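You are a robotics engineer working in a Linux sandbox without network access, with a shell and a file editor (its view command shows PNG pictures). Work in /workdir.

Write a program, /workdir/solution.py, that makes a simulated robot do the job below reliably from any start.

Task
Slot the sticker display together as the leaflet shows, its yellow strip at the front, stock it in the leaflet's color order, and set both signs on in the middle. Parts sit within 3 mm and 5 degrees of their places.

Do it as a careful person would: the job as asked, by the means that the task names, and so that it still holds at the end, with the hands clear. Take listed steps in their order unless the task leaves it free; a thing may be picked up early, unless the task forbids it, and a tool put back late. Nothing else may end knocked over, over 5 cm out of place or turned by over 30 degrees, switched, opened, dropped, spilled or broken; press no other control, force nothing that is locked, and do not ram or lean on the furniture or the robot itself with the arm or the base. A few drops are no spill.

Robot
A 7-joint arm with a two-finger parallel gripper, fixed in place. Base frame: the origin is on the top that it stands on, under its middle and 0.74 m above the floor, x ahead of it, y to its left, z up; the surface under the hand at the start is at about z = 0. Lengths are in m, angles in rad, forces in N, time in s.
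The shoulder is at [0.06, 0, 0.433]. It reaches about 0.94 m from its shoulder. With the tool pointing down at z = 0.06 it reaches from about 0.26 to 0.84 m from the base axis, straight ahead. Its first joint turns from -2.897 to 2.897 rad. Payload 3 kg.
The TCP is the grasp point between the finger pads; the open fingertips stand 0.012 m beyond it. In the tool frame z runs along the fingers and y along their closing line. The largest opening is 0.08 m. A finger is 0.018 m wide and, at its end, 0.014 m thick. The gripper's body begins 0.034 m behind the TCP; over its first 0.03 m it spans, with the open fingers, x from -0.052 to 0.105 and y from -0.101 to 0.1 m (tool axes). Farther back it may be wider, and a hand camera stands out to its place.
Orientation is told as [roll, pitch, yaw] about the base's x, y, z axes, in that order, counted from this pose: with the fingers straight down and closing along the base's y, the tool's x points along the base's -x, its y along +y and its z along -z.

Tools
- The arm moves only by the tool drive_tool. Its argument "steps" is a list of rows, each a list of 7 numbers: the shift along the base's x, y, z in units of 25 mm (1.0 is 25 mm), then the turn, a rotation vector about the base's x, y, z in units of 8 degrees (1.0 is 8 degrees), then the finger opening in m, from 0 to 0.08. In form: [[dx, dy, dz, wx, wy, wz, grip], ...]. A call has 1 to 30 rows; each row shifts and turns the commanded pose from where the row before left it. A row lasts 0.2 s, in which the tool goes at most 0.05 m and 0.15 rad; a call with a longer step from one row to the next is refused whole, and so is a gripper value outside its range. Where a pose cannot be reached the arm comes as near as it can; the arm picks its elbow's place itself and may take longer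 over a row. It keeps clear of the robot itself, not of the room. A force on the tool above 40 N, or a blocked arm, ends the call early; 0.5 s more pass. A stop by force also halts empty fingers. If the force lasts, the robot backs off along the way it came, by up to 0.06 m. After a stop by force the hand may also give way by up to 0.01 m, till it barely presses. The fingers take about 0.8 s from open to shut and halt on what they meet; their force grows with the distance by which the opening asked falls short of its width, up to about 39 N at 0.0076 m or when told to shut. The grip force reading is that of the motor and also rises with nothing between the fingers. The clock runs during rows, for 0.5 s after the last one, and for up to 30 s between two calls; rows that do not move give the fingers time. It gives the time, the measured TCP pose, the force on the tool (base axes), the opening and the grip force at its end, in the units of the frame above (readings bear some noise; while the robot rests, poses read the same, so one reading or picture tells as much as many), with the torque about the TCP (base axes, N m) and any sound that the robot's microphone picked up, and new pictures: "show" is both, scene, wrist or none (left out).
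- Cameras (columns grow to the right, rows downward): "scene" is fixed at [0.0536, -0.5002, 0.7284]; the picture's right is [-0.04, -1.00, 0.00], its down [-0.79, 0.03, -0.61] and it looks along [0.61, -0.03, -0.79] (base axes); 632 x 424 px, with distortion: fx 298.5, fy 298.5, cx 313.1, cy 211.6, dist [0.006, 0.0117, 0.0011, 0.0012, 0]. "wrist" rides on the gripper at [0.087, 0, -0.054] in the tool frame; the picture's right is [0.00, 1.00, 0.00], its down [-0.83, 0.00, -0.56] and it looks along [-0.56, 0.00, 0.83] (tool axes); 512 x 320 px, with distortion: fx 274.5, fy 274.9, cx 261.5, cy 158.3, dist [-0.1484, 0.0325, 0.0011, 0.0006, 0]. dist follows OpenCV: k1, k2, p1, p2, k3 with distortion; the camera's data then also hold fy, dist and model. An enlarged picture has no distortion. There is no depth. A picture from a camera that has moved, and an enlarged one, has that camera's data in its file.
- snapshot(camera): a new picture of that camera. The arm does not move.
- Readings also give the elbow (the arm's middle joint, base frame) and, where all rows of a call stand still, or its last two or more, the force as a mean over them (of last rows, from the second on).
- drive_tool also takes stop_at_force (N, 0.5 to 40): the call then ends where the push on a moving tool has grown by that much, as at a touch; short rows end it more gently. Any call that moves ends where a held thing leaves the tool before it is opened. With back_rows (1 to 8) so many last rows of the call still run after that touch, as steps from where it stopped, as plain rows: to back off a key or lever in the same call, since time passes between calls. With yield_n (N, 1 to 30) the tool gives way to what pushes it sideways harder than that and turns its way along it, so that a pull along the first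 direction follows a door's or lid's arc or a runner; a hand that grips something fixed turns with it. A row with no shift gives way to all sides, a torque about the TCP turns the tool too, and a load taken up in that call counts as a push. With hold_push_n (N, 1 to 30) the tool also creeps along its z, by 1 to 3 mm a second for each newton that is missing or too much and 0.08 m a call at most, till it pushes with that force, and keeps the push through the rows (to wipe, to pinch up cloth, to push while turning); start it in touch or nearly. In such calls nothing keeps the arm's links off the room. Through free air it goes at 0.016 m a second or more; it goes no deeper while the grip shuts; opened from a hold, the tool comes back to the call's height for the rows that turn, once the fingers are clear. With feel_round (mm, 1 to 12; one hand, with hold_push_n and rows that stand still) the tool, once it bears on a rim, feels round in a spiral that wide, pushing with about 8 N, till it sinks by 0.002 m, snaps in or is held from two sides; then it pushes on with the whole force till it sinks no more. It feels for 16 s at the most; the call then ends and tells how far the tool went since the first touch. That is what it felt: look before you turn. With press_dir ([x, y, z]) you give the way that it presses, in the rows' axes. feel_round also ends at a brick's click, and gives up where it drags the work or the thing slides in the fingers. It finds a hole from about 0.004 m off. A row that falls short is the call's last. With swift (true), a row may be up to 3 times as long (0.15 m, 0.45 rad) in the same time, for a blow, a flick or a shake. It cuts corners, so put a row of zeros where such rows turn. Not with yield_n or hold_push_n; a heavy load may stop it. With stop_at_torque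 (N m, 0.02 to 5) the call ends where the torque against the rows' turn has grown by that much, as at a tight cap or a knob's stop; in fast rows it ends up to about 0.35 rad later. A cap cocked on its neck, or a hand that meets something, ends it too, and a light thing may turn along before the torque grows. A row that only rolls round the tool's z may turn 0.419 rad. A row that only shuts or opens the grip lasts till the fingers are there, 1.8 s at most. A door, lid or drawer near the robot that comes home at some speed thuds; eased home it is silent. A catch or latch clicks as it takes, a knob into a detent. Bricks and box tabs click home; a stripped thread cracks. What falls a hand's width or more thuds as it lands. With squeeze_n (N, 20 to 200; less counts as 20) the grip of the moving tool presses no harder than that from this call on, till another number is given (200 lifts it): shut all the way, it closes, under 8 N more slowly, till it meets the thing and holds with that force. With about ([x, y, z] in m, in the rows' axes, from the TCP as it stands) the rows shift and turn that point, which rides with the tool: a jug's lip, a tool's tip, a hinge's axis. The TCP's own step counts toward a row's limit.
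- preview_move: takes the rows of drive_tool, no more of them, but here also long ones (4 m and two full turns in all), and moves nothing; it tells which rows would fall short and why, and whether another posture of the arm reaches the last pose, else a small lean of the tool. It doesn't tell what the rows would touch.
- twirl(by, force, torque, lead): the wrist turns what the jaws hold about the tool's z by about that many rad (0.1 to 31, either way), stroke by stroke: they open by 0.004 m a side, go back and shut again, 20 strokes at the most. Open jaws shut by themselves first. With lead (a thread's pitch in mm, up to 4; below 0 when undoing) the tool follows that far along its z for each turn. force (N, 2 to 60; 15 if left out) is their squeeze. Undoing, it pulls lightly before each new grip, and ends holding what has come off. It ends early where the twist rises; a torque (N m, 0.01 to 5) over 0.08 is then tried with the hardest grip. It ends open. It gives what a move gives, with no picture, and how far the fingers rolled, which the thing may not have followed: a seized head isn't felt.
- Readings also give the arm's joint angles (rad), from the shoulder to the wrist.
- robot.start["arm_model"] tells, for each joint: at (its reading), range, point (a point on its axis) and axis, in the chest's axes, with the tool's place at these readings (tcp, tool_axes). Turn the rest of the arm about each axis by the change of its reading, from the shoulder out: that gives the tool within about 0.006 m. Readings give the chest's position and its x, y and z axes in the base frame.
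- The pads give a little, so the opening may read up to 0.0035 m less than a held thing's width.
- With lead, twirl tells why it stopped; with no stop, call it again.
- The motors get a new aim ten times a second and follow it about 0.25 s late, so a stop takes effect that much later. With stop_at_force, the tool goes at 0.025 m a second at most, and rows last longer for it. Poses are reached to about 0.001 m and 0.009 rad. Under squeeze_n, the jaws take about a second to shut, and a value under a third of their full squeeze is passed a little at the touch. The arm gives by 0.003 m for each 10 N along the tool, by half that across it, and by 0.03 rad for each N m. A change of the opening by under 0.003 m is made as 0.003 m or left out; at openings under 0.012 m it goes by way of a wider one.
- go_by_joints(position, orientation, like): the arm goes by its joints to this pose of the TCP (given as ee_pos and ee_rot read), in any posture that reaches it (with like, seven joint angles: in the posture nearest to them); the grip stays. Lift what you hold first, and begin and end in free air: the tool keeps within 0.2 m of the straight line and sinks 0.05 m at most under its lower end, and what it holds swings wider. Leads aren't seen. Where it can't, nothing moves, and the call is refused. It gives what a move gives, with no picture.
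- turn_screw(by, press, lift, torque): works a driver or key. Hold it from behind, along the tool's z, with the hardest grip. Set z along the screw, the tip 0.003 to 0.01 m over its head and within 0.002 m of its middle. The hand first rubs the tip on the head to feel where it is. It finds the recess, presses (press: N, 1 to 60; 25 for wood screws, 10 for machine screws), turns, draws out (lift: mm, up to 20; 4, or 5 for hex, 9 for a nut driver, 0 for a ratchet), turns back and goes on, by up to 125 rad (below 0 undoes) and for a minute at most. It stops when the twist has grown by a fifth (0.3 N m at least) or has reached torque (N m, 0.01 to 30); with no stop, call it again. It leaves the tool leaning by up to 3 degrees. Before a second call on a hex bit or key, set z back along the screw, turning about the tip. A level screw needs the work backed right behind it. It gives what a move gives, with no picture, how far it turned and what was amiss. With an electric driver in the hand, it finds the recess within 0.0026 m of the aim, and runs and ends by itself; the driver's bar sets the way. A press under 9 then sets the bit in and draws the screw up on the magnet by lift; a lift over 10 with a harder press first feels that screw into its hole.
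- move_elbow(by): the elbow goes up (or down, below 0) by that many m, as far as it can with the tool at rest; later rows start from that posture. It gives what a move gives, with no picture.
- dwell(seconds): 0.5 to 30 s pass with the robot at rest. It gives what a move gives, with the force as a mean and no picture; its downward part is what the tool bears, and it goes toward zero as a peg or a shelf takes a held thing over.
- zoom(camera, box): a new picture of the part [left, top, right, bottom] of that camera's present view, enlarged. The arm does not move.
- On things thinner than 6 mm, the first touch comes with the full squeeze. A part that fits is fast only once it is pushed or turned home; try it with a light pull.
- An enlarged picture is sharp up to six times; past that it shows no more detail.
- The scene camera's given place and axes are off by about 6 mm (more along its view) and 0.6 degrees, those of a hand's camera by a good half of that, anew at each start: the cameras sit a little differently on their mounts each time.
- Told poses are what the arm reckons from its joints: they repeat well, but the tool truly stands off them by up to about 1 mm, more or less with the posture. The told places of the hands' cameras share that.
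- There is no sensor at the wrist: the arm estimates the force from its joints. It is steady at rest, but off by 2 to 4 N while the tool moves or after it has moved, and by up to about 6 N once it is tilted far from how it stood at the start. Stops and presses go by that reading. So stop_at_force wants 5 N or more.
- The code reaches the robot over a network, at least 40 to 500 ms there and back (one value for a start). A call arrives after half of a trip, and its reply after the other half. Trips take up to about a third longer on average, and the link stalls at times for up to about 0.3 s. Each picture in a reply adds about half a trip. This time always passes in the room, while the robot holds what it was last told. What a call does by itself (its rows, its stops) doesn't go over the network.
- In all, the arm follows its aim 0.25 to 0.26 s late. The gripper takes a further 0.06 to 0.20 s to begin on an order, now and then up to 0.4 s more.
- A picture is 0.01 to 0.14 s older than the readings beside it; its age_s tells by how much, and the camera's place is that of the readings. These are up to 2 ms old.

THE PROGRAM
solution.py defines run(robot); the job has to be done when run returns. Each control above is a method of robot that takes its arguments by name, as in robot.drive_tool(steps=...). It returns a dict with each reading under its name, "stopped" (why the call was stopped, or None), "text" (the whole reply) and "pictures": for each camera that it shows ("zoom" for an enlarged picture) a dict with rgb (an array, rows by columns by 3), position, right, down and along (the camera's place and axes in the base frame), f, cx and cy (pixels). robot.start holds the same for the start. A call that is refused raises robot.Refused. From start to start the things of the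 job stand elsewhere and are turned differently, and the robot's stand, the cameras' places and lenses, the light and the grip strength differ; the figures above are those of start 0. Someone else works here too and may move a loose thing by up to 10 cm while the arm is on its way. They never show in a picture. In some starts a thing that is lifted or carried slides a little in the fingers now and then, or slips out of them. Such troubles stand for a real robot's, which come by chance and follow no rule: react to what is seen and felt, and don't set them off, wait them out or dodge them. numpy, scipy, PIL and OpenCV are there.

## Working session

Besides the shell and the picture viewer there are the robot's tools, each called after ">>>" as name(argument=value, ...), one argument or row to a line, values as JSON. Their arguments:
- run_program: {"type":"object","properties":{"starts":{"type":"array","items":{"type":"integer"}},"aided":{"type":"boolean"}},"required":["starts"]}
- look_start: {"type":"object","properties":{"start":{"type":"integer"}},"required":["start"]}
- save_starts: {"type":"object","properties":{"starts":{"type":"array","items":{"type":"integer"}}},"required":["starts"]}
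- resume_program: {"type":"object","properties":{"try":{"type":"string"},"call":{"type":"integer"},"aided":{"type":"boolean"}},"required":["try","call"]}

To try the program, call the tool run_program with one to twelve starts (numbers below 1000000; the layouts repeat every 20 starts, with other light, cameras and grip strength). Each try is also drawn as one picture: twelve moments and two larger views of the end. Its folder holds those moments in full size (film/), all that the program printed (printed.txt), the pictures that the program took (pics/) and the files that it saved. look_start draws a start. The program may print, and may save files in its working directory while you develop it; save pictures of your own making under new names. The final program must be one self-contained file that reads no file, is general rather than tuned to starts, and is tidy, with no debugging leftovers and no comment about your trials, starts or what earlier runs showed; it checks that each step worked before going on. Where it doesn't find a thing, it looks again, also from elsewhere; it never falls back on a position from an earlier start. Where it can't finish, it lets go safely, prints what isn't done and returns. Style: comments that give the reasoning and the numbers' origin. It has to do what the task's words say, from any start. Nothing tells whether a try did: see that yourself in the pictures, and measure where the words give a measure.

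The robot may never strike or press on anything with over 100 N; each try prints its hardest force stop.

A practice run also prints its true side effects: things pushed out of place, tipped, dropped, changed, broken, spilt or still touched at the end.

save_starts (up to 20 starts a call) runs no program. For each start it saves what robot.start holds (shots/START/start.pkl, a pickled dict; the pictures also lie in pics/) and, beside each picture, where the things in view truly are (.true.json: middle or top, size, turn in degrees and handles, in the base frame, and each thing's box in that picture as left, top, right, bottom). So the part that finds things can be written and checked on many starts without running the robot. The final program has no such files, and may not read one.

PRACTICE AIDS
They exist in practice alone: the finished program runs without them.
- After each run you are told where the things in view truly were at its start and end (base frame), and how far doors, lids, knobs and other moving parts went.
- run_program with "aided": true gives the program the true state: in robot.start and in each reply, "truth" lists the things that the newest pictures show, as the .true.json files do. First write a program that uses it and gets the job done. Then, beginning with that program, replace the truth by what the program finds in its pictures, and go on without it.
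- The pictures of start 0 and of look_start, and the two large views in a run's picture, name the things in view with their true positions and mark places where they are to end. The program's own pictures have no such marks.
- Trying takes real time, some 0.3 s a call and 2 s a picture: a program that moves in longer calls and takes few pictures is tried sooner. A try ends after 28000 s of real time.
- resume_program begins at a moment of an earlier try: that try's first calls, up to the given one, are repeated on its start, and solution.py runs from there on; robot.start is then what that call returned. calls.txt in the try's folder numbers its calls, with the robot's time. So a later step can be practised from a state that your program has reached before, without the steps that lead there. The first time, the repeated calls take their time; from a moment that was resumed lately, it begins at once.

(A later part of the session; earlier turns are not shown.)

```bash
cd /workdir && cat src/60_job.py
```

```text
# ----------------------------------------------------------------------------
# The job
# ----------------------------------------------------------------------------

TOUCH = 6           # N; the force reading wanders by up to 4 while the arm moves
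SEATED = 0.004      # half the shortest way in (a slot's 8 mm): a part that touches lower than this is home
SLID = 0.0075       # one that stops twice this low, past all rims, is home too: it has slid down between the pads
PATIENCE = 3800     # s, five times what the job takes


class Job(Bench):
    def __init__(self, robot):
        super().__init__(robot)
        self.structure, self.stock, (self.small_sign, header) = frame_parts(), boxes(), signs()
        self.small_sign.carrier, header.carrier = self.structure[4], self.structure[7]
        self.sequence = self.structure + [self.small_sign, *self.stock.values(), header]
        self.parts = list(self.sequence)

    # ---- keeping track

    def refit(self, part, view):
        """Brings a resting part's pose up to date, if the view bears that out. Returns the merit."""
        before = part.pose
        merit = refine(part, [view], self.backdrop(part), inverse(part.pose) @ frame(part.middle),
                       [0.002, 0.002, 0, 0, 0, 0.03], [0.008, 0.008, 0, 0, 0, 0.12])
        part.pose = part.pose if merit > GOOD else before
        return merit

    def track(self, part, view, exactly=True):
        """Checks a resting part against a view. Returns whether it is there, or None if the view can't tell."""
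        if not view.shows(view.project(apply(part.pose, part.shape.corners))).any():
            return None
        match, seen = agreement(part, [view], self.backdrop(part))
        if seen < 0.4:
            return None
        if match > 0.4 and not exactly or self.refit(part, view) > GOOD:
            return True
        return None if match > (0 if exactly else -0.2) else False      # from afar, blur mixes its colours

    def notice(self, view):
        """Checks the loose parts against a view: someone may have moved one, out of sight or into it."""
        for part in self.parts:
            if part.pose is None or part.placed or part is self.held:
                continue
            distance = np.linalg.norm((part.middle - self.arm.pose[:3, 3])[:2])
            there = self.track(part, view, distance < 0.13)
            # If it has been missed from here before, and was found after all, this view misleads.
            if there is False and np.linalg.norm(view.pose[:3, 3] - part.missed_from) > 0.04:
                part.missed_from = view.pose[:3, 3]
                self.lose(part)
            elif there is None and distance < 0.25:
                if (np.linalg.norm(self.stray_colour(part, [view]) - part.middle, axis=1) < 0.13).sum() > 100:
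                    self.seek(part, [view], SURE, part.stances[:1])
        for part in self.parts:
            if part.pose is None:
                self.seek(part, [view], SURE)
        self.bare.add(view, self.things())

    def make_out(self, part, views):
        """Whether these views show the part for sure, or a close look at the two largest patches of its colour."""
        if self.seek(part, views, SURE):
            return True
        spots = self.stray_colour(part, views)
        for _ in range(2):
            if len(spots) < 10:
                break
            some = spots[::1 + len(spots) // 200]
            company = np.linalg.norm(some[:, None] - some, axis=2) < 0.04
            spot = some[company[company.sum(1).argmax()]].mean(0)
            if self.study(part, spot):
                return True
            spots = spots[np.linalg.norm(spots - spot, axis=1) > 0.08]
        return False

    def find(self, part):
        """Looks round where the part was last seen, then all over the mat."""
        part.may_lie = True
        for azimuth in (0, 120, 240) if part.last_seen is not None else ():
            view = self.look_at(part.last_seen, heading(part.last_seen) / DEG + azimuth, 75, 0.38)
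            if view and self.make_out(part, [view]):
                return
        part.last_seen = None
        if not any(self.make_out(part, self.sweep(turned)) for turned in (0, 60)):
            raise Trouble(f"the {part.name} was not found")

    def sight_display(self, view=None):
        """Refits the base together with what is on it, as the arm's reckoning differs from pose to pose.
        Returns False if it had to be searched for."""
        group = [self.base] + [part for part in self.parts if part.placed]
        seats = [inverse(self.base.pose) @ thing.pose for thing in group]

        def fits(view):
            spread = [0.0015, 0.0015, 0.0005, 0.0005, 0.0005, 0.005]
            return fit(group, [view], self.backdrop(*group), self.base.pose, spread, (5, 3, 2, 2))[0] > 0.5

        if view and fits(view):
            return True
        for azimuth in (90, 30, 150):
            view = self.look_at(self.base.middle, self.facing + azimuth, 70, 0.4)
            if view and fits(view):
                return False
            floor, resting = within(self.base.middle, 0.25, lambda points: self.level), stance(self.base.shape, UPRIGHT)
            merit, pose = search(self.base, [view] if view else [], self.backdrop(*group), [resting], floor)
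            if merit > LIKELY:
                for thing, seat in zip(group, seats):
                    thing.pose = levelled(pose, self.base.pose[2, 3]) @ seat
                if fits(view):
                    return False
        raise Trouble("the display is not where it was")

    def sight_held(self, view):
        """Finds how the part sits in the fingers: it can slide and swivel between the pads, but little else."""
        part = self.held
        merit = refine(part, [view], self.backdrop(part), self.grasp,
                       [0.001, 0.0002, 0.0005, 0.003, 0.008, 0.003], [0.005, 0.0002, 0.005, 0.003, 0.08, 0.003],
                       [shift(z=-drop * MM) @ part.pose for drop in (5, 10, 15)]
                       + [self.arm.pose @ turn(EY, swivel * DEG) @ inverse(self.grasp) for swivel in (-5, 5)])
        self.grasp = inverse(part.pose) @ self.arm.pose
        return merit

    def inspect(self, part, views):
        """Whether the views bear out that the part is in its place."""
        before = part.pose
        if refine(part, views, self.backdrop(part), frame(part.shape.middle),
                  [0.001, 0.0007, 0.0005, 0.005, 0.005, 0.01], [0.005, 0.002, 0.005, 0.05, 0.05, 0.03]) < GOOD:
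            part.pose = before
            return False
        self.tell_from_twin(part, views)
        return self.sits_right(part)

    def confirm(self, part, went_well):
        """Checks a part that has just been let go. The view from above may mislead,
        so it is enough only for a part that went straight in."""
        place, views = self.nearest_place(part), []
        seat = inverse(self.base.pose) @ shift(z=place[2, 3] - part.pose[2, 3]) @ part.pose
        for azimuth in (None, 50, 130):
            view = self.snap() if azimuth is None else self.look_at(part.middle, self.facing + azimuth, 56, 0.26)
            if view and self.sight_display(view):
                views.append(view)
                part.pose = self.base.pose @ seat
                if (went_well or azimuth) and self.inspect(part, views):
                    return True
        part.in_doubt = True
        return False

    def places(self, part):
        """The poses in which the part is in its place."""
        place = self.base.pose @ shift(*np.array(part.place) * MM)
        if part.carrier and part.carrier.placed:    # a rail has some play in its notches
            place = place @ shift(y=apply(inverse(place), apply(part.carrier.pose, part.carrier.shape.size[2] * EZ))[1])
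        return [place @ turn(EZ, angle * DEG) for angle in part.turns]

    def nearest_place(self, part):
        return min(self.places(part), key=lambda place: apart(place, part.pose)[1])

    def sits_right(self, part):
        """The task allows 3 mm and 5 degrees; a fifth of that is kept for the error of the measure."""
        middle = frame(part.shape.middle)
        distance, angle = apart(self.nearest_place(part) @ middle, part.pose @ middle)
        return distance < 0.0024 and angle < 4 * DEG

    # ---- choosing what to do

    def parking(self, part, rests, needed):
        """Stops on bare mat. If the part has to make room for some hands, it may stay at those that do so."""
        def appeal(spots):
            """Easy reach, room for the hand beside the display and the leaflet, and not by the table's front edge."""
            on_base = apply(inverse(self.base.pose), spots)
            to_leaflet = distances_to_blocks(apply(inverse(self.leaflet.pose), spots), self.leaflet.shape.bounds)
            cost = (3 * np.maximum(0, abs(np.linalg.norm(spots, axis=1) - 0.56) - 0.12)
                    + np.maximum(0, 0.21 - np.linalg.norm(on_base, axis=1)) + 2 * np.maximum(0, 0.11 - to_leaflet)
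                    + 2 * np.maximum(0, -0.07 - on_base[:, 1]))
            if needed:
                nearest = np.min([np.linalg.norm((spots - tool[:3, 3])[:, :2], axis=1) for tool, _ in needed], axis=0)
                cost += 2.5 * np.maximum(0, 0.17 - nearest)
            return -0.2 * cost

        def makes_room(pose):
            points = apply(pose, part.shape.skin[::8])
            return all(distances_to_blocks(apply(inverse(tool), points), hand_blocks(gap)).min() > 0.015
                       and distances_to_wrist(points, tool).min() > 0.01 for tool, gap in needed)

        return [Stop(pose, 0.4 - 10 * merit + 0.5 * apart(pose, part.pose)[0],
                     CARRY_PRICE * (k > 0) if needed is not None and makes_room(pose) else np.inf)
                for k, resting in enumerate(rests)
                for pose, merit in self.bare.free_poses(part.shape, resting, self.things(part), appeal)]

    def in_holders(self, part):
        """Stops on end in the empty holders, for a fallen plate. It is put there leaning, so it settles a known way."""
        poses = [turn(EZ, yaw) @ turn(axis, part.prop_lean * DEG) @ stance(part.shape, on_end)
                 for yaw, axis, on_end in itertools.product((0, np.pi), (EX, -EX), ON_END)]
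        return [Stop(other.holder.pose @ pose, 0.5, np.inf, "holder") for other in self.parts for pose in poses
                if other.holder in self.holders and (other.placed or other is part)]

    def plan(self, part, needed=None, pinned=()):
        """The next carry toward getting the part to its place, or only out of the way of some needed hands.
        It may be that of a neighbour that has to make room first. None if there is no way."""
        grasps = part.grasps
        if self.held:
            grasps = [self.held_by._replace(tool=self.grasp, width=self.held_gap + 0.001, roll=0)]
        stops = [Stop(place, 0, 0, "home") for place in self.places(part)] if needed is None else []
        carry = stops and Chains(self, part, grasps, stops, []).first_carry()
        if carry and carry.price < 2 * CARRY_PRICE:     # no longer chain can be cheaper
            return carry
        stops += self.parking(part, [UPRIGHT] if part.upright else part.rests, needed)
        if part.prop_lean and not part.upright and needed is None:
            stops += self.in_holders(part)
        carry = self.first_of_chain(part, grasps, stops, needed, pinned)
        if carry or self.held or part.upright and (needed is not None or not part.may_lie):
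            return carry
        # No grasp fits it squarely as it leans there. Let go on bare mat, it will lie flat.
        # If it is propped up, the fingertips may reach lower than it does.
        raised = shift(z=np.clip(part.bottom - self.level, 0, 0.015))
        stops = [stop._replace(kind="dump", pose=raised @ stop.pose)
                 for stop in self.parking(part, [frame(axes=part.pose[:3, :3])], needed or [])]
        grasps = rough_grasps(part, self.floor(part.middle), self.base.pose[:3, 0])
        return self.first_of_chain(part, grasps, stops, needed, pinned)

    def foresee(self, part):
        """Notes whether the finished frame would leave the hand less than 5 mm to spare at this part."""
        poses = {other: other.pose for other in self.parts if other is not part}
        for other in poses:
            other.pose = self.places(other)[0] if other in self.structure else None
        carry = part.pose is not None and self.plan(part, [], pinned=self.structure)
        part.shut_in = not (carry and carry.room > 0.005)
        for other, pose in poses.items():
            other.pose = pose

    def next_carry(self, wanted):
        """A sign that would be shut in is fetched out after the steps, once no part of the frame is in the way."""
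        sign = self.small_sign
        early = sign.shut_in and sign.pose is not None and wanted in self.structure[2:] and self.plan(sign, [])
        return early if early and early.part not in self.structure else self.plan(wanted)

    def first_of_chain(self, part, grasps, stops, needed, pinned):
        """Pinned parts stay where they are: they wait for this one, or can't be moved."""
        pinned = [*pinned, part]
        while grasps and stops:
            loose = [] if self.held or len(pinned) > 3 else [p for p in self.parts if not (p.placed or p in pinned)]
            carry = Chains(self, part, grasps, stops, loose).first_carry()
            if not carry or not carry.blockers:
                return carry
            if first := self.plan(carry.blockers[0], (needed or []) + carry.hands, pinned):
                return first
            pinned.append(carry.blockers[0])
        return None

    # ---- taking and putting

    def make_sure_of(self, part):
        if part.pose is not None and part.in_doubt:
            spot = part.middle
            if np.linalg.norm(spot - self.base.middle) < 0.15:      # what went wrong there may have moved the display
                self.sight_display()
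            if not self.study(part, spot):
                part.last_seen = spot
        if part.pose is None:
            self.find(part)
        if part.in_doubt and not self.study(part, part.middle):
            raise Trouble(f"the {part.name} could not be made out")

    def approach(self, wanted):
        """Looks from above the grasp till the plan stands, and returns its first carry.
        None if the part turns out to be in its place."""
        self.unwind()
        for attempt in range(7):
            for part in self.parts:
                # What has gone from sight may now stand in the hand's way.
                if part is wanted or part.pose is None and part.last_seen is not None:
                    self.make_sure_of(part)
            if self.sits_right(wanted):
                return None
            carry = self.next_carry(wanted)
            if carry is None:
                wanted.in_doubt = True
                raise Trouble(f"there is no way to grip the {wanted.name}")
            if carry.part.in_doubt:
                self.make_sure_of(carry.part)
                continue
            over = self.aloft(carry.grasp.over(carry.part.pose, 0.02))
            distance, angle = apart(self.arm.pose, over)
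            self.arm.grip = carry.opening
            if attempt and distance < 0.03 and angle < 0.3:
                return carry
            self.travel(over)
            self.notice(self.snap())
        raise Trouble(f"the {wanted.name} does not keep still")

    def close_in(self, part, grasp):
        """Comes down till the fingertips are just over the part, and looks once more."""
        near = grasp.over(part.pose, 0.02)
        self.move(self.column(near, (self.arm.pose - near)[2, 3])[::-1] + [near], pace=0.03)
        view = self.snap()
        if agreement(part, [view], self.backdrop(part))[1] > 0.4 and self.refit(part, view) < POOR:
            part.in_doubt = True
        distance, angle = apart(near, grasp.over(part.pose, 0.02))
        if part.in_doubt or distance > 0.004 or angle > 4 * DEG:
            raise Trouble("it is not where it was seen")

    def take(self, part, grasp):
        """Grips the part and lifts it."""
        arm, tool = self.arm, grasp.over(part.pose)
        try:
            self.move([grasp.over(part.pose, 0.015), shift(z=grasp.feel) @ tool], pace=0.005, stop_at_force=2 * TOUCH)
            if grasp.feel:
                arm.follow([shift(z=-grasp.feel) @ tool], pace=0.001, stop_at_force=TOUCH)
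            arm.set_grip(0.0, squeeze_n=200 if part.firm else 20)       # no limit, or the least that the gripper offers
            if not max(grasp.width - 0.0045, 0.0006) < arm.gap < grasp.width + 0.002:
                raise Trouble(f"the fingers closed to {arm.gap / MM:.0f} mm")
        except Trouble:
            self.mishaps.append(tool)
            part.in_doubt = True
            raise
        # The pads centre the part and square it; the rest of the hand's error stays in the grasp.
        self.grasp = grasp.tool @ twist(untwist(inverse(tool) @ arm.pose) * [1, 0, 1, 0, 1, 0])
        self.held, self.held_by, self.held_gap, self.taken_from = part, grasp, arm.gap, part.pose
        part.shut_in = False
        self.move(self.column(arm.pose, 0.02), pace=0.008)
        # What stands by itself is better put back than carried with half the pads off it.
        if not (part.holder or part.carrier):
            self.sight_held(self.snap())
            if apart(self.grasp, grasp.tool)[0] > 0.007:
                self.set_down(self.taken_from, grasp.gap)
                raise Trouble("it slid in the fingers")

    def hover(self, pose):
        """Holds the part at this pose. Returns a view of what is below, and whether it shows the part for certain."""
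        arm, over = self.arm, pose @ self.grasp
        if np.linalg.norm((arm.pose - over)[:2, 3]) < 0.01 and apart(arm.pose, over)[1] < 0.2:
            self.move([shift(z=max(0, (over - arm.pose)[2, 3])) @ arm.commanded, over], pace=0.01)
        else:
            self.travel(over)
        view = self.snap()
        return view, self.sight_held(view) > POOR

    def beside(self, goal, offsets):
        """The goal, moved by these frames about its own origin and along the display's axes."""
        site = frame(goal[:3, 3], self.base.pose[:3, :3])
        return site @ offsets @ inverse(site) @ goal

    def lower(self, goal, way, aside=(0, 0, 0), landed_at=None):
        """Brings the held part down a way, so many mm aside, till it touches. If it has landed on something, it is
        lifted off that first. Returns how far it is above the goal."""
        lift, touched = ([], []) if landed_at is None else ([shift(z=0.002) @ self.arm.commanded], [landed_at / MM])
        path = self.beside(goal, shift(*np.multiply(aside, MM)) @ way.frames(touched)) @ self.grasp
        self.arm.follow([*lift, *path], pace=0.005, stop_at_force=TOUCH)
        self.check_hold()
        return (self.held.pose - goal)[2, 3]

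    def work_in(self, goal, way):
        """The tightest fits leave 0.4 mm a side, and the arm's aim has steps of 1 mm. So a part that lands on a rim
        is tried a little to one side. Returns how far it stayed above the goal: at first, and in the end."""
        aside, nudges = np.zeros(3), [sign * nudge for nudge in way.nudges for sign in (1, -1)]
        first = height = self.lower(goal, way)
        # A stop where there is no rim may be the force reading's own doing.
        tries = [aside] * int(min(abs(height / MM - rim) for rim in way.rims) > 2.5) + nudges
        while height > SEATED and tries:
            before, nudge = height, tries.pop(0)
            height = self.lower(goal, way, aside + nudge, height)
            if height < before - 0.003:     # past one rim, on to the next
                aside, tries = aside + nudge, list(nudges)
            elif height < min(SLID, (min(way.rims) - 2.5) * MM):
                return first, 0.0
        return first, height

    def insert(self, part, goal):
        """Brings the held part home, with a look before each round of tries. Returns whether it went straight in."""
        seat = inverse(self.base.pose) @ goal
        for attempt in range(3):
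            view, seen = self.hover(self.beside(self.base.pose @ seat, shift(z=0.012) @ part.way.frames()[0]))
            if not seen:
                raise Trouble("it is not seen in the fingers")
            if self.sight_display(view):
                first, last = self.work_in(self.nearest_place(part), part.way)
                if last <= SEATED:
                    return abs(first) < 0.0015 and not attempt
        self.mishaps.append(self.base.pose @ seat @ self.grasp)
        raise Trouble(f"the {part.name} does not go in")

    def set_down(self, goal, gap, way=STRAIGHT_DOWN):
        """Lowers the held part to a pose on the floor. It settles there, however it sat in the fingers."""
        part = self.held
        if not len(way.nudges):
            self.lower(goal, way)
        elif self.work_in(goal, way)[1] > SEATED:
            self.mishaps.append(goal @ self.grasp)
            raise Trouble("it does not go into the holder")
        self.let_go(gap)
        part.pose = goal

    def let_go(self, gap):
        leaving, self.held = self.held_by.leaving(self.held.pose), None
        self.arm.set_grip(gap)
        off = leaving @ self.arm.commanded
        self.move([off] + self.column(off, 0.06), pace=0.015)

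    def advance(self, wanted):
        """One carry toward getting this part into its place."""
        carry = self.approach(wanted)
        if carry is None:
            wanted.placed = True
            return
        part, grasp, goal, kind = carry.part, carry.grasp, carry.stop.pose, carry.stop.kind
        self.close_in(part, grasp)
        self.take(part, grasp)
        if kind == "home":
            went_well = self.insert(part, goal)
            self.let_go(grasp.gap)
            part.placed = self.confirm(part, went_well)
        else:
            view, seen = self.hover(shift(z=0.03) @ goal)
            self.notice(view)
            self.set_down(goal, grasp.gap, INTO_HOLDER if kind == "holder" else STRAIGHT_DOWN)
            part.in_doubt = kind != "mat" or not seen
            if kind == "dump":      # a setback, or it might go on for ever
                raise Trouble("it cannot be gripped squarely")

    def recover(self):
        """After a step that failed: leaves the hand empty and in free air."""
        arm = self.arm
        if not self.held:
            arm.set_grip(max(arm.grip, arm.gap + 0.008, 0.0122))
        arm.follow(self.column(arm.commanded, (self.aloft(arm.pose) - arm.pose)[2, 3]), pace=0.015)
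        self.check_hold()
        if self.held:
            carry = self.plan(self.held, needed=[])
            goal = carry.stop.pose if carry else self.taken_from
            self.travel(shift(z=0.03) @ goal @ self.grasp)
            self.held.in_doubt = True
            self.set_down(goal, max(self.held_gap + 0.01, 0.0122))

    def see_to(self, part):
        """Tries till the part is in its place, or six tries have gone wrong."""
        reason, setbacks = "it does not sit right", 0
        for _ in range(14):
            if part.placed or setbacks == 6:
                break
            if self.arm.reading["time_s"] > PATIENCE:
                raise Trouble("the job takes too long")
            try:
                if self.held:
                    self.recover()
                self.advance(part)
            except Trouble as trouble:
                reason, setbacks = str(trouble), setbacks + 1
                with contextlib.suppress(Trouble):
                    self.recover()
        if not part.placed:
            print(f"The {part.name} is given up for now: {reason}.")

    def review(self):
        """Looks the whole display over from two sides. A part in doubt gets views of its own."""
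        views = [self.look_at(self.around(0, 0, 0.05), self.facing + azimuth, 56, 0.3) for azimuth in (55, 125)]
        views = [view for view in views if view and self.sight_display(view)]
        for part in self.parts:
            if part.placed and views and agreement(part, views, self.backdrop(part))[1] > 0.4:
                before = part.pose
                if self.inspect(part, views) or self.confirm(part, False):
                    continue
                if part in self.structure:      # the rest pins it by now
                    part.pose = before
                    print(f"The {part.name} may be out of its place.")
                else:
                    part.placed = False

    def prepare(self):
        """Finds everything, and lists the parts in the order of the leaflet's steps."""
        views = self.survey()
        self.find_parts(views)
        self.foresee(self.small_sign)
        order = self.read_leaflet()
        self.sequence[9:-1] = [assign(self.stock[order[row, column]], row, column)
                               for row in range(3) for column in (2, 1, 0)]

    def assemble(self):
        for part in self.sequence:
            self.see_to(part)
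            if part in self.structure and not part.placed:      # all that follows rests on it
                return
        self.review()
        for part in self.sequence:
            self.see_to(part)

    def withdraw(self):
        with contextlib.suppress(Trouble):
            self.recover()
            self.travel(self.aloft(self.arm.pose, 0.1))


def run(robot):
    job = Job(robot)
    try:
        job.prepare()
        job.assemble()
    except Trouble as trouble:
        print(f"Stopped: {trouble}.")
    job.withdraw()
    left = [part.name for part in job.sequence if not part.placed]
    print("Not in place: " + ", ".join(left) + "." if left else "The display is built, stocked and signed.")
```

```bash
cd /workdir && sed -n '/HEADER/,$p' runs/038_start177/log.txt | cut -c1-170 | head -70; echo; grep -n "" runs/038_start176/log.txt | sed -n '/\[ 8[0-9] /,/\[14[0-9] /p' | cut -c1-260 | head -70
```

```text
[393  872s] HEADER SIGN real 1083 cpu 96 j3 0.3
[397  877s]   last look 1.59 (-0.0 0.3 -0.0)(0.0 -0.0 -0.1) 
[400  883s]   took header sign (0 0 76) w 3 open 24 gap 2.0 lean 0 roll 0 price 3.03 r 0.68 
[402  888s]   held merit 1.41 (-1.1 0.1 -15.3)(0.0 1.8 0.1) gap 2.0 
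[403  892s]   lower h=16.9 off (-0.0 -0.5) F (-0 -1 0)  
[404  895s]   lower h=16.9 off (1.0 0.3) F (0 -1 -0)  
[405  897s]   lower h=17.1 off (0.5 -0.6) F (-0 -1 0)  
[406  900s]   lower h=16.8 off (0.7 1.2) F (-1 -1 0)  
[407  902s]   lower h=16.7 off (0.8 -0.7) F (-0 0 -0)  
[408  905s]   lower h=16.7 off (0.6 1.9) F (-1 -1 -0)  
[409  908s]   lower h=16.8 off (0.4 -1.1) F (0 -0 0)  
[410  910s]   lower h=16.7 off (0.6 2.4) F (-0 0 0)  
[411  913s]   lower h=16.9 off (0.7 -1.8) F (-1 -0 0)  
[413  915s]   held merit 1.11 (-0.1 -0.0 -0.0)(-0.0 -0.1 -0.0) gap 2.0 
[414  919s]   lower h=16.9 off (0.2 -0.6) F (0 -1 -0)  
[415  921s]   lower h=16.8 off (0.5 0.7) F (-0 -1 0)  
[416  924s]   lower h=16.8 off (-0.1 -0.5) F (-1 -0 0)  
[417  927s]   lower h=16.8 off (0.3 0.9) F (0 -1 -1)  
[418  929s]   lower h=16.8 off (0.5 -0.8) F (-0 -0 -0)  
[419  932s]   lower h=16.6 off (0.0 1.6) F (-0 0 1)  
[420  934s]   lower h=16.7 off (0.1 -1.7) F (-1 -0 0)  
[421  937s]   lower h=16.7 off (0.4 1.9) F (0 -0 0)  
[422  940s]   lower h=16.7 off (0.1 -2.0) F (1 -1 0)  
[424  941s]   held merit 1.05 (0.1 -0.0 0.0)(-0.1 -0.1 -0.0) gap 2.0 
[425  945s]   lower h=16.5 off (0.0 -0.4) F (-0 -1 -0)  
[426  948s]   lower h=16.4 off (-0.1 0.1) F (-1 -1 1)  
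[427  951s]   lower h=16.5 off (0.1 -0.6) F (-1 -0 -0)  
[428  954s]   lower h=16.4 off (-0.1 0.9) F (-1 0 -0)  
[429  956s]   lower h=16.3 off (0.1 -1.0) F (-0 -0 -1)  
[430  959s]   lower h=16.2 off (0.2 1.2) F (-1 -0 -1)  
[431  961s]   lower h=16.4 off (0.1 -1.4) F (-0 -1 0)  
[432  964s]   lower h=15.8 off (0.0 2.3) F (-0 -0 -1)  
[433  966s]   lower h=16.4 off (0.4 -2.3) F (-1 -0 0)  
[433  966s] TROUBLE in insert : the header sign does not go in
[433  966s]   RECOVER header sign
[436  976s]   lower h=0.0 off (0.2 0.0) F (-1 -0 0)  
[438  978s]   parked at (199 63 -18) up [0. 0. 1.]
[438  978s] HEADER SIGN real 1261 cpu 100 j3 0.2
[445 1001s]   STUDIED header sign True [1.57, 1.55, 1.56] at (200 68 23) up [-0. -0.  1.] 
[450 1012s]   last look 1.46 (0.0 0.0 0.0)(0.0 0.0 -0.0) 
[453 1018s]   took header sign (20 0 76) w 3 open 24 gap 2.7 lean 0 roll 0 price 3.50 r 0.66 
[454 1020s] STOPPED stopped in row 6: the held thing left the tool; the commanded pose is now the measured one | time_s: 1019.7 ee_pos: [0.5381, -0.3176, 0.2032] ee_rot: 
[454 1020s]   LOST header sign
[454 1020s] TROUBLE in move : it slipped out of the fingers
[454 1020s]   RECOVER None
[456 1022s] HEADER SIGN real 1297 cpu 102 j3 0.3
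[458 1024s]   seek header sign True (518.1 -318.7 46.1) 
[462 1029s]   last look 1.68 (0.5 -0.0 0.0)(-0.0 0.0 0.0) 
[465 1034s]   took header sign (20 0 76) w 3 open 24 gap 3.1 lean 0 roll 0 price 3.51 r 0.63 
[467 1038s]   held merit 1.18 (0.1 -0.1 0.3)(-0.0 -0.1 -0.0) gap 3.1 
[468 1043s]   lower h=-2.6 off (0.3 -0.2) F (-0 -1 3) free 
[473 1050s]   display True share 0.76 (-0.2 0.2 0.0)(-0.0 -0.0 -0.0)
[473 1050s]   inspect header sign ok 2 merit 1.64 1.5 mm 0.2 deg (-1.5 -0.7 0.5) 
[473 1050s] REVIEW
[477 1056s]   display True share 0.78 (0.5 -0.2 0.3)(-0.0 0.0 -0.0)
[477 1056s]   inspect left side ok 2 merit 1.68 0.5 mm 1.0 deg (-0.3 0.4 0.2)  TRUE-est (1 0 0) tilt 0/1 yaw 1
[477 1056s]   inspect right side ok 2 merit 1.62 0.1 mm 0.2 deg (0.1 0.2 -0.0)  TRUE-est (0 0 0) tilt 0/0 yaw 0
[477 1056s]   inspect front rail ok 2 merit 1.84 0.7 mm 0.2 deg (-0.1 -0.6 0.3)  TRUE-est (-0 1 -0) tilt 0/0 yaw -0
[477 1056s]   inspect small sign ok 2 merit 1.57 1.1 mm 0.4 deg (-0.9 -0.3 -0.5) 
[477 1056s]   inspect red box ok 2 merit 1.69 1.8 mm 0.4 deg (-1.9 0.2 -0.3)  TRUE-est (0 -0 1) tilt 0/0 yaw 0
[477 1056s]   inspect brown box ok 2 merit 1.44 1.2 mm 0.3 deg (0.6 -0.6 -0.8) 
[477 1056s]   inspect orange box ok 2 merit 1.67 0.8 mm 0.1 deg (-0.8 0.3 -0.2)  TRUE-est (-0 -0 1) tilt 0/0 yaw -0
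[477 1056s]   inspect yellow box ok 2 merit 1.74 0.9 mm 0.6 deg (0.2 0.6 -0.5)  TRUE-est (0 -1 1) tilt 0/0 yaw 0
[477 1056s]   inspect green box ok 2 merit 1.68 1.0 mm 0.2 deg (-0.9 -0.3 -0.5)  TRUE-est (0 0 1) tilt 0/0 yaw 0
[477 1056s]   inspect teal box ok 2 merit 1.67 0.5 mm 0.2 deg (-0.2 0.2 -0.4)  TRUE-est (0 0 1) tilt 0/0 yaw -0
[477 1056s]   inspect blue box ok 2 merit 1.62 1.7 mm 0.2 deg (-0.2 1.3 -1.1)  TRUE-est (-0 -0 1) tilt 0/0 yaw -0
[477 1056s]   inspect purple box ok 2 merit 1.54 0.7 mm 0.3 deg (-0.4 0.3 -0.4)  TRUE-est (0 -0 1) tilt 0/0 yaw 0
[477 1056s]   inspect pink box ok 2 merit 1.71 0.6 mm 0.2 deg (-0.3 -0.2 -0.5)  TRUE-est (0 -1 1) tilt 0/0 yaw -0
[477 1056s]   inspect header sign ok 2 merit 1.67 1.7 mm 0.3 deg (-1.8 -0.3 0.0) 
[477 1056s]   RECOVER None

33:[ 80  177s]   lower h=22.6 off (-2.6 -1.4) F (0 -1 1)  
34:[ 81  179s]   lower h=22.3 off (-2.1 -1.3) F (-0 0 1)  
35:[ 82  181s]   lower h=22.5 off (-3.6 -1.7) F (-2 -2 1)  
36:[ 83  182s]   lower h=22.2 off (-1.3 -2.1) F (-1 -0 1)  
37:[ 84  184s]   lower h=22.0 off (-3.8 -1.4) F (-2 -2 0)  
38:[ 85  186s]   lower h=22.1 off (-2.9 -0.5) F (-1 -0 0)  
39:[ 86  188s]   lower h=22.1 off (-2.9 -2.4) F (0 -0 1)  
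40:[ 87  190s]   lower h=21.9 off (-1.3 -1.2) F (0 -0 1)  
41:[ 88  192s]   lower h=21.8 off (-5.0 -1.7) F (0 0 -0)  
42:[ 90  194s]   held merit 1.64 (-2.0 -0.1 -8.3)(0.0 -3.1 0.3) gap 6.1  TRUE-est (1 -2 -3) tilt 1/0 yaw -0
43:[ 91  197s]   lower h=14.9 off (-1.0 -1.3) F (-1 -0 1)  
44:[ 92  202s]   lower h=7.3 off (1.2 0.6) F (-1 -1 1)  
45:[ 93  204s]   lower h=6.8 off (1.5 1.2) F (-1 -1 1)  
46:[ 94  207s]   lower h=7.0 off (0.4 0.5) F (-1 1 1)  
47:[ 95  210s]   lower h=7.1 off (0.8 1.7) F (-2 1 4)  
48:[ 96  213s]   lower h=5.5 off (-0.3 3.6) F (1 -3 1)  
49:[ 97  215s]   lower h=4.7 off (0.3 4.8) F (0 -1 3)  
50:[ 98  217s]   lower h=4.6 off (0.2 4.7) F (-0 -0 2)  
51:[ 99  218s]   lower h=4.7 off (1.0 4.7) F (-1 -1 1)  
52:[100  221s]   lower h=3.0 off (-0.7 4.1) F (0 -1 1)  
53:[102  223s] TROUBLE in move : the arm fell 1 mm and 3 degrees short (None)
54:[102  223s]    goal (485.0 -170.2 165.9) text time_s: 223.4 ee_pos: [0.4861, -0.1698, 0.1661] ee_rot: [0.005, -0.021, -0.786] contact_force: [0.0, -2.2, -0.7] torque: [0.37, -0.06, -0.06] finger_gap: 0.012 grasp_force: 0.1 joint angles: [0.539, 0.457, -0.79
55:[102  223s]   RECOVER None
56:[104  225s] LEFT SIDE real 370 cpu 34 j3 -0.8
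57:[108  228s]   last look 1.40 (-0.2 -0.6 0.0)(0.0 -0.0 0.5)  TRUE-est (-0 -2 -3) tilt 0/2 yaw -1
58:[111  232s]   took left side (22 0 76) w 6 open 22 gap 6.1 lean 2 roll 0 price 3.10 r 0.51  TRUE-est (-0 -2 -3) tilt 0/2 yaw -1
59:[113  234s]   held merit 1.63 (0.7 0.1 -0.1)(-0.0 0.3 0.0) gap 6.1  TRUE-est (0 -2 -3) tilt 5/3 yaw 0
60:[114  238s]   lower h=14.5 off (-0.8 -1.3) F (-2 -1 -1)  
61:[115  242s]   lower h=7.3 off (0.9 0.3) F (-2 -1 -0)  
62:[116  245s]   lower h=6.6 off (1.0 2.5) F (-0 1 2)  
63:[117  248s]   lower h=6.6 off (0.8 3.5) F (-1 2 3)  
64:[118  249s]   lower h=7.2 off (0.4 3.2) F (-2 1 1)  
65:[119  252s]   lower h=6.2 off (-0.4 2.6) F (-1 0 2)  
66:[120  254s]   lower h=5.8 off (-0.0 4.1) F (-3 -1 1)  
67:[121  256s]   lower h=6.0 off (0.5 2.0) F (-3 -1 3)  
68:[122  258s]   lower h=5.9 off (1.0 3.9) F (-3 1 1)  
69:[123  260s]   lower h=5.8 off (-0.6 4.1) F (-0 -1 4)  
70:[124  262s] TROUBLE in move : the arm fell 3 mm and 4 degrees short (None)
71:[124  262s]    goal (482.0 -168.4 168.2) text time_s: 261.8 ee_pos: [0.4823, -0.1681, 0.1654] ee_rot: [-0.004, 0.022, -0.783] contact_force: [-0.3, -1.2, -1.0] torque: [0.22, -0.08, 0.07] finger_gap: 0.0061 grasp_force: 31.9 joint angles: [0.515, 0.445, -0.
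72:[124  262s]   RECOVER left side
73:[127  270s]   lower h=6.7 off (0.0 -0.2) F (-1 -1 1)  
74:[129  273s]   parked at (202 62 -18) up [0. 0. 1.]
75:[129  273s] LEFT SIDE real 477 cpu 36 j3 -0.5
76:[136  294s]   STUDIED left side True [1.41, 0.51, 0.57] at (208 55 33) up [0. 0. 1.]  TRUE-est (1 -1 -0) tilt 0/0 yaw 0
77:[140  304s]   last look 1.61 (-0.0 -0.3 0.0)(0.0 0.0 0.1)  TRUE-est (1 -1 -0) tilt 0/0 yaw 0
```

```bash
cd /workdir && cat src/45_parts.py
```

```text
# ----------------------------------------------------------------------------
# The parts: where each goes, how it may be gripped, and the way in
# ----------------------------------------------------------------------------

class Grasp(collections.namedtuple("Grasp", "tool width cost roll face interim", defaults=[0.0, None, False])):
    """The tool's pose in the part's frame, once the fingers are shut.

    roll (rad, about the tool's x): the hand comes down leaning to one side, and the pads tip the part
    over by that much as they close. face: of a plate that is held by its edges, the normal toward the hand.
    interim: it is so far off the middle that the part would swivel between the pads as it is pushed home.
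    """

    def leaving(self, pose):
        """The shift that takes the open fingertips off the edges of a plate at this pose."""
        return np.eye(4) if self.face is None else frame(0.015 * pose[:3, :3] @ self.face)

    def over(self, pose, back=0.0):
        """The tool about to grip the part at this pose, or so far back: as straight up as the gripped faces allow."""
        across = (pose @ self.tool)[:3, 1]
        return shift(*back * unit(EZ - across[2] * across)) @ pose @ self.tool @ turn(EX, self.roll)

    @property
    def feel(self):
        """On a plate's edges every millimetre counts, so the fingertips feel for the floor from this far up."""
        return 0.0 if self.face is None else 0.003

    @property
    def gap(self):
        """Wide enough to clear the part. Under 12 mm the fingers would swing wider on their way."""
        return max(self.width + 0.006, 0.0122)

    @property
    def entry_gap(self):
        return self.gap + 2.5 * TIP * abs(np.tan(self.roll))


class Way(collections.namedtuple("Way", "points rims nudges")):
    """How a part comes down to a place, in mm from there and in the display's axes.

    points: x, y, z and maybe a tilt about x (degrees). They keep it off what is beside it for as long as can be.
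    rims: the heights at which it may land on something. nudges: the shifts to try then, each both ways.
    """

    def frames(self, touched=()):
        """The ends of the rows, from 2 mm over the last touch.

        The arm stops 0.25 s late and gives by 1 mm for 2.6 N. So near a rim, at the bottom and where it has
        touched before, it goes 1.3 mm a row: that keeps a touch near 10 N.
        """
        points = np.array([(*point, 0)[:4] for point in self.points[::-1]], float)
        heights = [*points[:, 2], *(rim + 1.8 - 1.3 * k for rim in (*self.rims, 0, *touched) for k in range(6))]
        z = np.unique(np.minimum(heights, min(touched, default=np.inf) + 1.8))[::-1]
        x, y, _, tilt = (np.interp(z, points[:, 2], column) for column in points.T)
        return twist(np.c_[x * MM, y * MM, z * MM, np.outer(tilt * DEG, EX)])


STRAIGHT_DOWN = Way([(0, 0, 8)], (5, -5), ())     # onto the mat, from 7 mm too early to 10 mm too late
INTO_HOLDER = Way([(0, 0, 15)], [10], np.outer((1.2, 2.4, 3.6, 4.8), EY))     # it has 1.8 mm to spare


def grasps_at(spot, closing, width, angles=(0,), ahead=0, cost=0.0, inward=-EZ):
    """Grasps from above (or along inward), swung by these angles (degrees) about the closing line, with
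    the camera on either side. The TCP lies at the spot (mm), or so far from it toward the camera."""
    grasps = []
    for angle, y in itertools.product(angles, (closing, -closing)):
        z = apply(turn(closing, angle * DEG), inward)
        x = np.cross(y, z)
        grasps.append(Grasp(frame((spot + ahead * x) * MM, np.transpose([x, y, z])), width * MM, cost))
    return grasps


def box_grasps():
    """Across each pair of faces and from all round, so that a box that lies can be fetched and stood up.
    With the TCP 4.5 mm under its top, the fingertips just clear the rail behind a pocket. Over its broad
    face the TCP stays 1.5 mm outside, or leaning fingertips would reach the table."""
    grasps, half = [], np.array([23, 8.5, 32])
    for closing, outward, inset in itertools.product(np.eye(3), itertools.product((-1, 0, 1), repeat=3), (4.5, 1)):
        outward = np.array(outward)
        spot = 32 * EZ + outward * (half - [inset, -1.5, inset])
        if outward.any() and not outward @ closing and (inset > 1 or not outward[1]) and (outward[1] or not closing[2]):
            # Whatever leaves less of the pads on the box costs.
            cost = 0.5 * (inset == 1) + 0.1 * (abs(outward).sum() > 1) + 0.8 * abs(outward[1]) + 0.3 * closing[2]
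            grasps += grasps_at(spot, closing, 2 * half @ closing, range(-45, 46, 15), cost=cost, inward=-unit(outward))
    return grasps


def dip(angle):
    """How far (mm) the fingertips' lowest corner is under the TCP, with the hand swung by so many degrees."""
    return 12 * np.cos(angle * DEG) + 9 * abs(np.sin(angle * DEG))


def clear_of(shape, grasps):
    """Those grasps that keep the hand's body off the part."""
    return [grasp for grasp in grasps
            if distances_to_blocks(apply(inverse(grasp.tool), shape.skin), hand_blocks(grasp.width)[8:]).min() > 0.003]


def along_top(shape, height, width, offsets, angles=(0,), ahead=0):
    """Grasps across a part's top edge, the fingertips as deep as with the upright TCP at this height."""
    return clear_of(shape, [grasp for x, angle in itertools.product(offsets, angles) for grasp in grasps_at(
        x * EX + (height - 12 + dip(angle)) * EZ, EY, width, [angle], ahead, abs(x) / 50)])


def by_corners(shape, offset, width):
    """Grasps at 45 degrees on a plate's top corners. They serve when it is upright and when it stands on an end."""
    return [grasp._replace(interim=True) for end in (-1, 1)
            for grasp in along_top(shape, shape.size[2] / MM - 2, width, [end * offset], [end * 45])]


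def by_edges(shape, spots, closing, width, angles=(0, -25, 25, -45, 45), tipped=0.0):
    """Grasps at these x and z, for a part that has fallen on its face (its top tipped down by so many degrees more).

    The fingertips go 15 mm deep, or to 0.8 mm off the floor. The angles count toward the part's top, or else toward
    its right end. Swung by 45 degrees one way as it picks and the other way as it puts, the hand stands the part up.
    """
    grasps, thickness = [], shape.size[1] / MM
    for face, (x, z), angle in itertools.product((EY, -EY), spots, angles):
        spot, up = x * EX + z * EZ, face * np.cos(tipped * DEG) - EZ * np.sin(tipped * DEG)
        cost = 0.5 + np.linalg.norm(spot - shape.middle / MM) / 100
        spot += up * ((shape.vertices / MM - spot) @ up).min() + up * (max(0.8, thickness - 15) + dip(angle))
        across, swing = unit(closing - (closing @ up) * up), angle * np.cross(closing, face).sum()
        grasps += [grasp._replace(face=up if thickness < 15 else None)
                   for grasp in grasps_at(spot, across, width, [swing], cost=cost, inward=-up)]
    return clear_of(shape, grasps)


def rough_grasps(part, floor, alley):
    """For a part that leans on something, or lies askew in an alley where the hand only fits lengthwise:
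    level grasps across it, wherever it is narrow enough. It would swing from one far off its middle,
    and creep out of one where it tapers."""
    points, grasps = apply(part.pose, part.shape.skin) / MM, []
    for along in [*part.level_axes, np.cross(EZ, alley)]:
        closing, stations = np.cross(EZ, along), points @ along
        for station in np.arange(stations.min() + 9, stations.max() - 8, 12):
            slab = points[abs(stations - station) < 9]      # as wide as a finger
            top = slab[:, 2].max()
            slab = slab[slab[:, 2] > top - 25]
            sides = slab[np.argsort(slab @ closing)[[0, -1]]]
            tips = min(sides[:, 2].min() - 4, top - 15)
            spot = station * along + (sides @ closing).mean() * closing + max(tips, floor / MM + 0.8) * EZ
            halves = np.array_split(slab[np.argsort(slab @ along)] @ closing, 2)
            cost = abs(station - stations.mean()) / 50 + abs(np.ptp(halves[0]) - np.ptp(halves[1])) / 9
            width, face = np.ptp(sides @ closing), part.pose[2, :3] if tips < floor / MM else None
            grasps += [grasp._replace(tool=inverse(part.pose) @ grasp.tool, face=face) for angle in (0, -25, 25)
                       for grasp in grasps_at(spot + dip(angle) * EZ, closing, width, [angle], cost=cost)]
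    return clear_of(part.shape, [grasp for grasp in grasps if grasp.gap < OPEN])


def stance(shape, turned):
    """The shape so turned, with its middle above the origin and its underside at zero."""
    return shift(*-apply(turned, shape.middle)[:2], -apply(turned, shape.vertices)[:, 2].min()) @ turned


UPRIGHT = np.eye(4)
ON_FACE, ON_END = ([turn(axis, np.pi / 2), turn(-axis, np.pi / 2)] for axis in (EX, EY))


class Part(Thing):
    """A piece of the kit.

    place: where it ends, in the display's frame (mm). turns: the ways round that it may sit there (degrees).
    holder: what it first stands in. firm: whether it bears the gripper's full squeeze.
    """

    def __init__(self, name, shape, grasps, place=None, way=None, turns=(0, 180), holder=None, firm=False):
        super().__init__(name, shape)
        self.grasps, self.place, self.way, self.turns, self.firm = grasps, place, way, turns, firm
        self.holder = holder and Thing("holder", holder)
        self.falls = [ON_FACE[0], ON_END[0]]    # how else it may come to rest, but for what looks alike
        self.rests = [UPRIGHT, *ON_FACE]        # how it may be set down on its way
        self.prop_lean = None   # degrees; if given, it may be stood on end in a holder, where it leans twice as much
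        self.may_lie = False    # whether to reckon with those falls
        self.twin = None        # turns it into a pose that only its print, notches or holes tell from its own
        self.double = None      # a part of its shape that may pass for it
        self.holes = None       # a shape of those holes alone
        self.bother = 3         # what it costs, in carries, to move it out of the way
        self.carrier = None     # the rail that a sign sits on
        self.in_doubt = False   # whether it needs a close look before it is gripped
        self.shut_in = False    # whether it must be moved before the frame is built
        self.placed = False
        self.last_seen = None   # where it was when it was lost from sight,
        self.missed_from = np.zeros(3)      # and where the camera was

    @property
    def upright(self):
        return self.pose[2, 2] > 0.99

    @property
    def level_axes(self):
        return unit(self.pose[:3, :3].T * [1, 1, 0])[abs(self.pose[2, :3]) < 0.7]

    @property
    def stances(self):
        return [stance(self.shape, turned) for turned in [UPRIGHT] + self.falls * self.may_lie]

    def turned_over(self, axis, angle):
        return frame(self.shape.middle) @ turn(axis, angle * DEG) @ frame(-self.shape.middle)


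NUDGES = (0.6 * EY, 0.6 * EX, 1.2 * EY, 1.2 * EX)


def step(name, tier):
    """One that has fallen on its face is stood on its end first, and from there laid on its holes."""
    height = RISE * (tier + 1)
    shape, offsets = step_shape(height), (0, -15, 15, -30, 30, -45, 45)
    grasps = along_top(shape, height - 3, 23.7, offsets, (-45, *range(-40, 41, 10), 45))
    # Between the robot's slab and the leaflet, a step may leave the hand no room unless that leans aside.
    grasps += [grasp._replace(roll=roll * DEG, cost=grasp.cost + 1 + abs(roll) / 10) for roll in (-20, -12, 12, 20)
               for grasp in along_top(shape, height - 3, 23.7, (0, -20, 20, -40, 40), range(-30, 31, 15))]
    grasps += by_edges(shape, [(x, height / 2) for x in (0, -25, 25, -45, 45, -63, 63)], EZ, height)
    way = Way([(0, 3 * tier, RISE + 4), (0, 3 * tier, PEG_HEIGHT + 5), (0, 0, PEG_HEIGHT + 3)], [PEG_HEIGHT], NUDGES)
    part = Part(name, shape, grasps, (0, PEG_Y[tier], 0), way, firm=True)
    part.rests += ON_END
    if not tier:        # it is square in section
        part.twin, part.holes = part.turned_over(EX, 90), step_shape(height, holes_only=True)
    return part


def side(name, hand):
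    """It is gripped in its tall half, as low as the hand's body allows over the top. A push on its far end
    would swivel it between the pads, so it dips its back corner into the slot first (by 2.5 mm, at 3 degrees),
    and the slot then guides the rest."""
    shape, grasps = side_shape(), grasps_at(22 * EX + 76 * EZ, EY, 6)
    # If it has fallen on its face, it is taken between its bottom edge and the flat top of one of its lower two stairs,
    # and stood on its back edge. From there it is taken across its faces.
    grasps += by_edges(shape, [(-45, 15)], EZ, 30) + by_edges(shape, [(-20, 27)], EZ, 54)
    grasps += clear_of(shape, grasps_at(np.array([-6, 0, 46]), EY, 6, (-25, -45, -65), cost=1))
    way = Way([(3 * hand, -1.5, SLOT_DEPTH + 2 * RISE + 6, -3), (3 * hand, -1.5, 16, -3), (0, -1.5, 14, -3),
               (0, -1.5, 8.5, -3), (0, 0.3, 6.5, -3), (0, 0.3, 3)], (SLOT_DEPTH + 2.5, 5),
              (0.6 * EX, 1.2 * EX, 1.2 * EY, 1.8 * EX))
    part = Part(name, shape, grasps, (hand * SIDE_X, 0, -SLOT_DEPTH), way, [90], holder_shape(70), True)
    part.falls = [*ON_FACE, ON_END[0]]
    part.rests = [UPRIGHT, *part.falls]
    return part


def rail(name, tier):
    """The fingertips stay over its holder (10 mm high). Off the middle, the camera sees its near end.
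    One that has fallen on its face is stood on its end in a holder, and taken from there by its upper corner."""
    height, grip = (46, 42) if tier == 3 else (22, 24)
    shape = rail_shape(height)
    grasps = (along_top(shape, grip, 5, (0, -20, 20, -40, 40), range(-30, 31, 10), ahead=12)
              + by_corners(shape, 72, 5)
              + by_edges(shape, [(x, height / 2) for x in (0, -30, 30, -58, 58, -80, 80, -89, 89)], EZ, height))
    part = Part(name, shape, grasps, (0, RAIL_Y[tier], min(tier, 2) * RISE),
                Way([(0, 0, height + 4)], (height, height / 2), NUDGES), holder=holder_shape(118), firm=True)
    part.twin, part.prop_lean = part.turned_over(EY, 180), 5
    return part


def frame_parts():
    """In the leaflet's order."""
    return [step("low step", 0), step("high step", 1), side("left side", -1), side("right side", 1),
            *map(rail, ("front rail", "middle rail", "rear rail", "back panel"), range(4))]


def sign(name, shape, grasps, place, way, tipped):
    """One that has fallen rests on its foot and its top edge, so it is turned by more than a right angle."""
    part = Part(name, shape, grasps, place, way)
    part.rests = [UPRIGHT, turn(EX, (90 + tipped) * DEG), turn(-EX, (90 + tipped) * DEG)]
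    part.falls = part.rests[1:2]
    return part


def signs():
    # The small sign is set on by its ends: across its faces, the hand's body would meet the back panel.
    # A higher grip clears more things, but leaves less of the pads on the sign.
    shape, nudges = sign_shape("red", 10, 36, 31, (22.5, 10, 10)), np.outer((0.5, 1, 1.5, 2), EY)
    grips = (31, EX, 36, 0), (35, EX, 36, 0.4), (30, EY, 3, 0.3), (35, EY, 3, 0.9)
    grasps = [grasp for height, closing, width, cost in grips
              for grasp in grasps_at(height * EZ, closing, width, range(-40, 41, 20), cost=cost)]
    grasps += by_edges(shape, [(0, 22)], EX, 36, (0, 25, 47, 50), 8.2)
    small = sign("small sign", shape, grasps, (0, RAIL_Y[0], 22 - 10), Way([(0, 0, 13)], [10], nudges), 8.2)
    # If the header has fallen, it is stood up as a rail is.
    shape = sign_shape("amber", 16, 130, 81, (53, 94, 30))
    grasps = (along_top(shape, 76, 3, (0, -20, 20), range(-30, 31, 10)) + by_corners(shape, 48, 3)
              + by_edges(shape, [(x, 50) for x in (-30, 30, -52, 52)], EZ, 62, tipped=2.4)
              + by_edges(shape, [(0, 8)], EX, 30, (0, -25, 25, 35), 2.4))
    way = Way([(0, 2, 38), (0, 2, 21), (0, 0, 19)], [16], nudges)
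    header = sign("header sign", shape, grasps, (0, RAIL_Y[3], 94 - 16), way, 2.4)
    header.prop_lean = 10
    return small, header


def boxes():
    grasps = box_grasps()
    stock = {colour: Part(colour + " box", box_shape(colour), grasps) for colour in BOX_COLOURS}
    for box in stock.values():
        box.may_lie, box.twin, box.bother = True, box.turned_over(EY, 180), 1.5
        box.rests += ON_END
    stock["brown"].double = stock["orange"]
    return stock


def assign(box, row, column):
    """Gives a box its place. Rows count from the front and columns from the left; a row is stocked from the right."""
    # A row has 5 mm to spare, and most of that is kept for the last box to go in. A sign's foot reaches
    # 1.6 mm into the middle of the front pocket and of the back one, so those rows stand off it.
    box.place = ((column - 1) * BOX_PITCH + (0.2, 0.8, 0.4)[column],
                 (RAIL_Y[row] + RAIL_Y[row + 1]) / 2 + 0.6 * (1 - row), row * RISE)
    # It passes its neighbour's top at 64 mm, the side and the rail behind it at 46, the rail before it at 22.
    x, y = -2.5 * (column > 0), -1.5 + 0.6 * (row == 2)
    inward = EX if column == 0 else -EX
    box.way = Way([(-2.5, y, 68), (-2.5, y, 53), (x, y, 50), (x, y, 32), (x, 0, 28), (x, 0, 15), (0, 0, 10)],
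                  (46, 22), (inward, EY, 2 * inward))
    return box
```

```bash
cd /workdir && python3 - <<'E'
L=[l.split() for l in open('runs/037_start170/calls.txt')]
t0=0;out=''
for n,t,_,k in L:
    t=float(t)
    out+= f'\n{n}@{t:.0f}' if 0 else ''
    out+= (f' |{n}| ' if k=='zoom' else f'{t-t0:.1f}{"J" if "joint" in k else ""} '); t0=t
print(out)
E
```

```text
 |1| 2.3  |3| 7.9 1.5  |6| 3.0  |8| 3.2  |10| 5.8  |12| 6.8  |14| 3.7  |16| 3.3  |18| 5.7  |20| 2.8 4.6J 2.5  |24| 20.5 2.4  |27| 5.3  |29| 3.0  |31| 2.0 1.5 1.8  |35| 4.9  |37| 5.0 1.3 2.1  |41| 3.7  |43| 2.9  |45| 2.0 1.3 1.7  |49| 5.8  |51| 4.7 1.5 1.8  |55| 5.6  |57| 1.7  |59| 2.1 1.5 1.7 3.1  |64| 7.2 2.0 1.8 1.9  |69| 2.4  |71| 1.9  |73| 2.4 1.3 1.7 4.1  |78| 7.5 1.4 2.0  |82| 6.0  |84| 3.2  |86| 1.9 1.3 1.7 4.2  |91| 5.4 1.3 2.1  |95| 3.9  |97| 2.9  |99| 1.9 1.5 1.8 2.7 1.2 2.6 4.7  |107| 2.3  |109| 7.1  |111| 7.2 6.3  |114| 4.0  |116| 2.5  |118| 2.3 1.5 1.6 7.9 2.5  |124| 5.3 1.8 2.5  |128| 3.7  |130| 2.6  |132| 2.4 1.3 1.7 4.6  |137| 5.1 1.9 2.1  |141| 3.1  |143| 2.0  |145| 2.1 1.5 1.7 5.0  |150| 6.4 1.3 1.9  |154| 3.1  |156| 4.5  |158| 7.1  |160| 7.2 6.2  |163| 9.1 2.1  |166| 2.7  |168| 2.3 1.9 1.7 2.1  |173| 4.7 1.3 2.1 5.9  |178| 2.5  |180| 2.4 1.6 1.9 4.7  |185| 3.6 2.6 4.5 1.4 2.5  |191| 7.5 1.8  |194| 7.5  |196| 2.5  |198| 2.0 2.1 1.8  |202| 5.8  |204| 7.4 1.6 1.8 2.4  |209| 5.0  |211| 2.7  |213| 2.3 1.9 1.7  |217| 4.7  |219| 7.3 1.6 1.2 2.2  |224| 3.1  |226| 2.5  |228| 2.2 1.9 1.8  |232| 4.0  |234| 7.5 1.7 1.3 1.7  |239| 4.0  |241| 2.5  |243| 2.3 1.9 1.7  |247| 5.6  |249| 7.5 1.5 1.8 1.9  |254| 3.7  |256| 6.7  |258| 7.3 5.9  |261| 12.5 2.3  |264| 7.7  |266| 2.2 1.9 1.7  |270| 8.2 3.1  |273| 4.5 1.9 2.0 7.2  |278| 5.6  |280| 2.1 1.5 1.7  |284| 8.5 4.4  |287| 4.4 1.3 1.7 6.9  |292| 2.5  |294|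 2.0 1.7 1.8  |298| 5.2  |300| 7.6 2.0 1.6  |304| 7.6  |306| 5.2  |308| 2.2 1.9 2.0  |312| 4.1 1.3 2.5 3.2  |317| 2.6 2.8J 2.6  |321| 7.2 2.3  |324| 7.9 6.9 1.2  |328| 11.0  |330| 5.1  |332| 2.4 1.9 1.7  |336| 4.7  |338| 4.9 1.3 2.6 5.9  |343| 2.7  |345| 2.4 1.8 1.7  |349| 4.3  |351| 7.7 1.3 1.9  |355| 4.8  |357| 2.7  |359| 2.3 1.9 1.7  |363| 8.2 3.3  |366| 6.2 2.7 2.8 5.4 1.3 2.5  |373| 7.5 1.8 3.2J 3.9  |378| 6.4  |380| 4.0  |382| 2.1 2.0 1.7  |386| 4.1  |388| 4.8 1.4 2.5 5.6  |393| 2.5  |395| 2.3 2.1 1.6  |399| 4.5  |401| 7.7 1.8 2.2  |405| 5.8  |407| 2.5  |409| 2.3 2.4 1.7  |413| 5.5  |415| 7.8 1.3 2.3  |419| 3.7  |421| 1.9  |423| 2.1 2.0 1.6 5.0  |428| 5.3 1.8 2.1  |432| 3.6  |434| 4.2  |436| 3.8 1.1 1.2 
```

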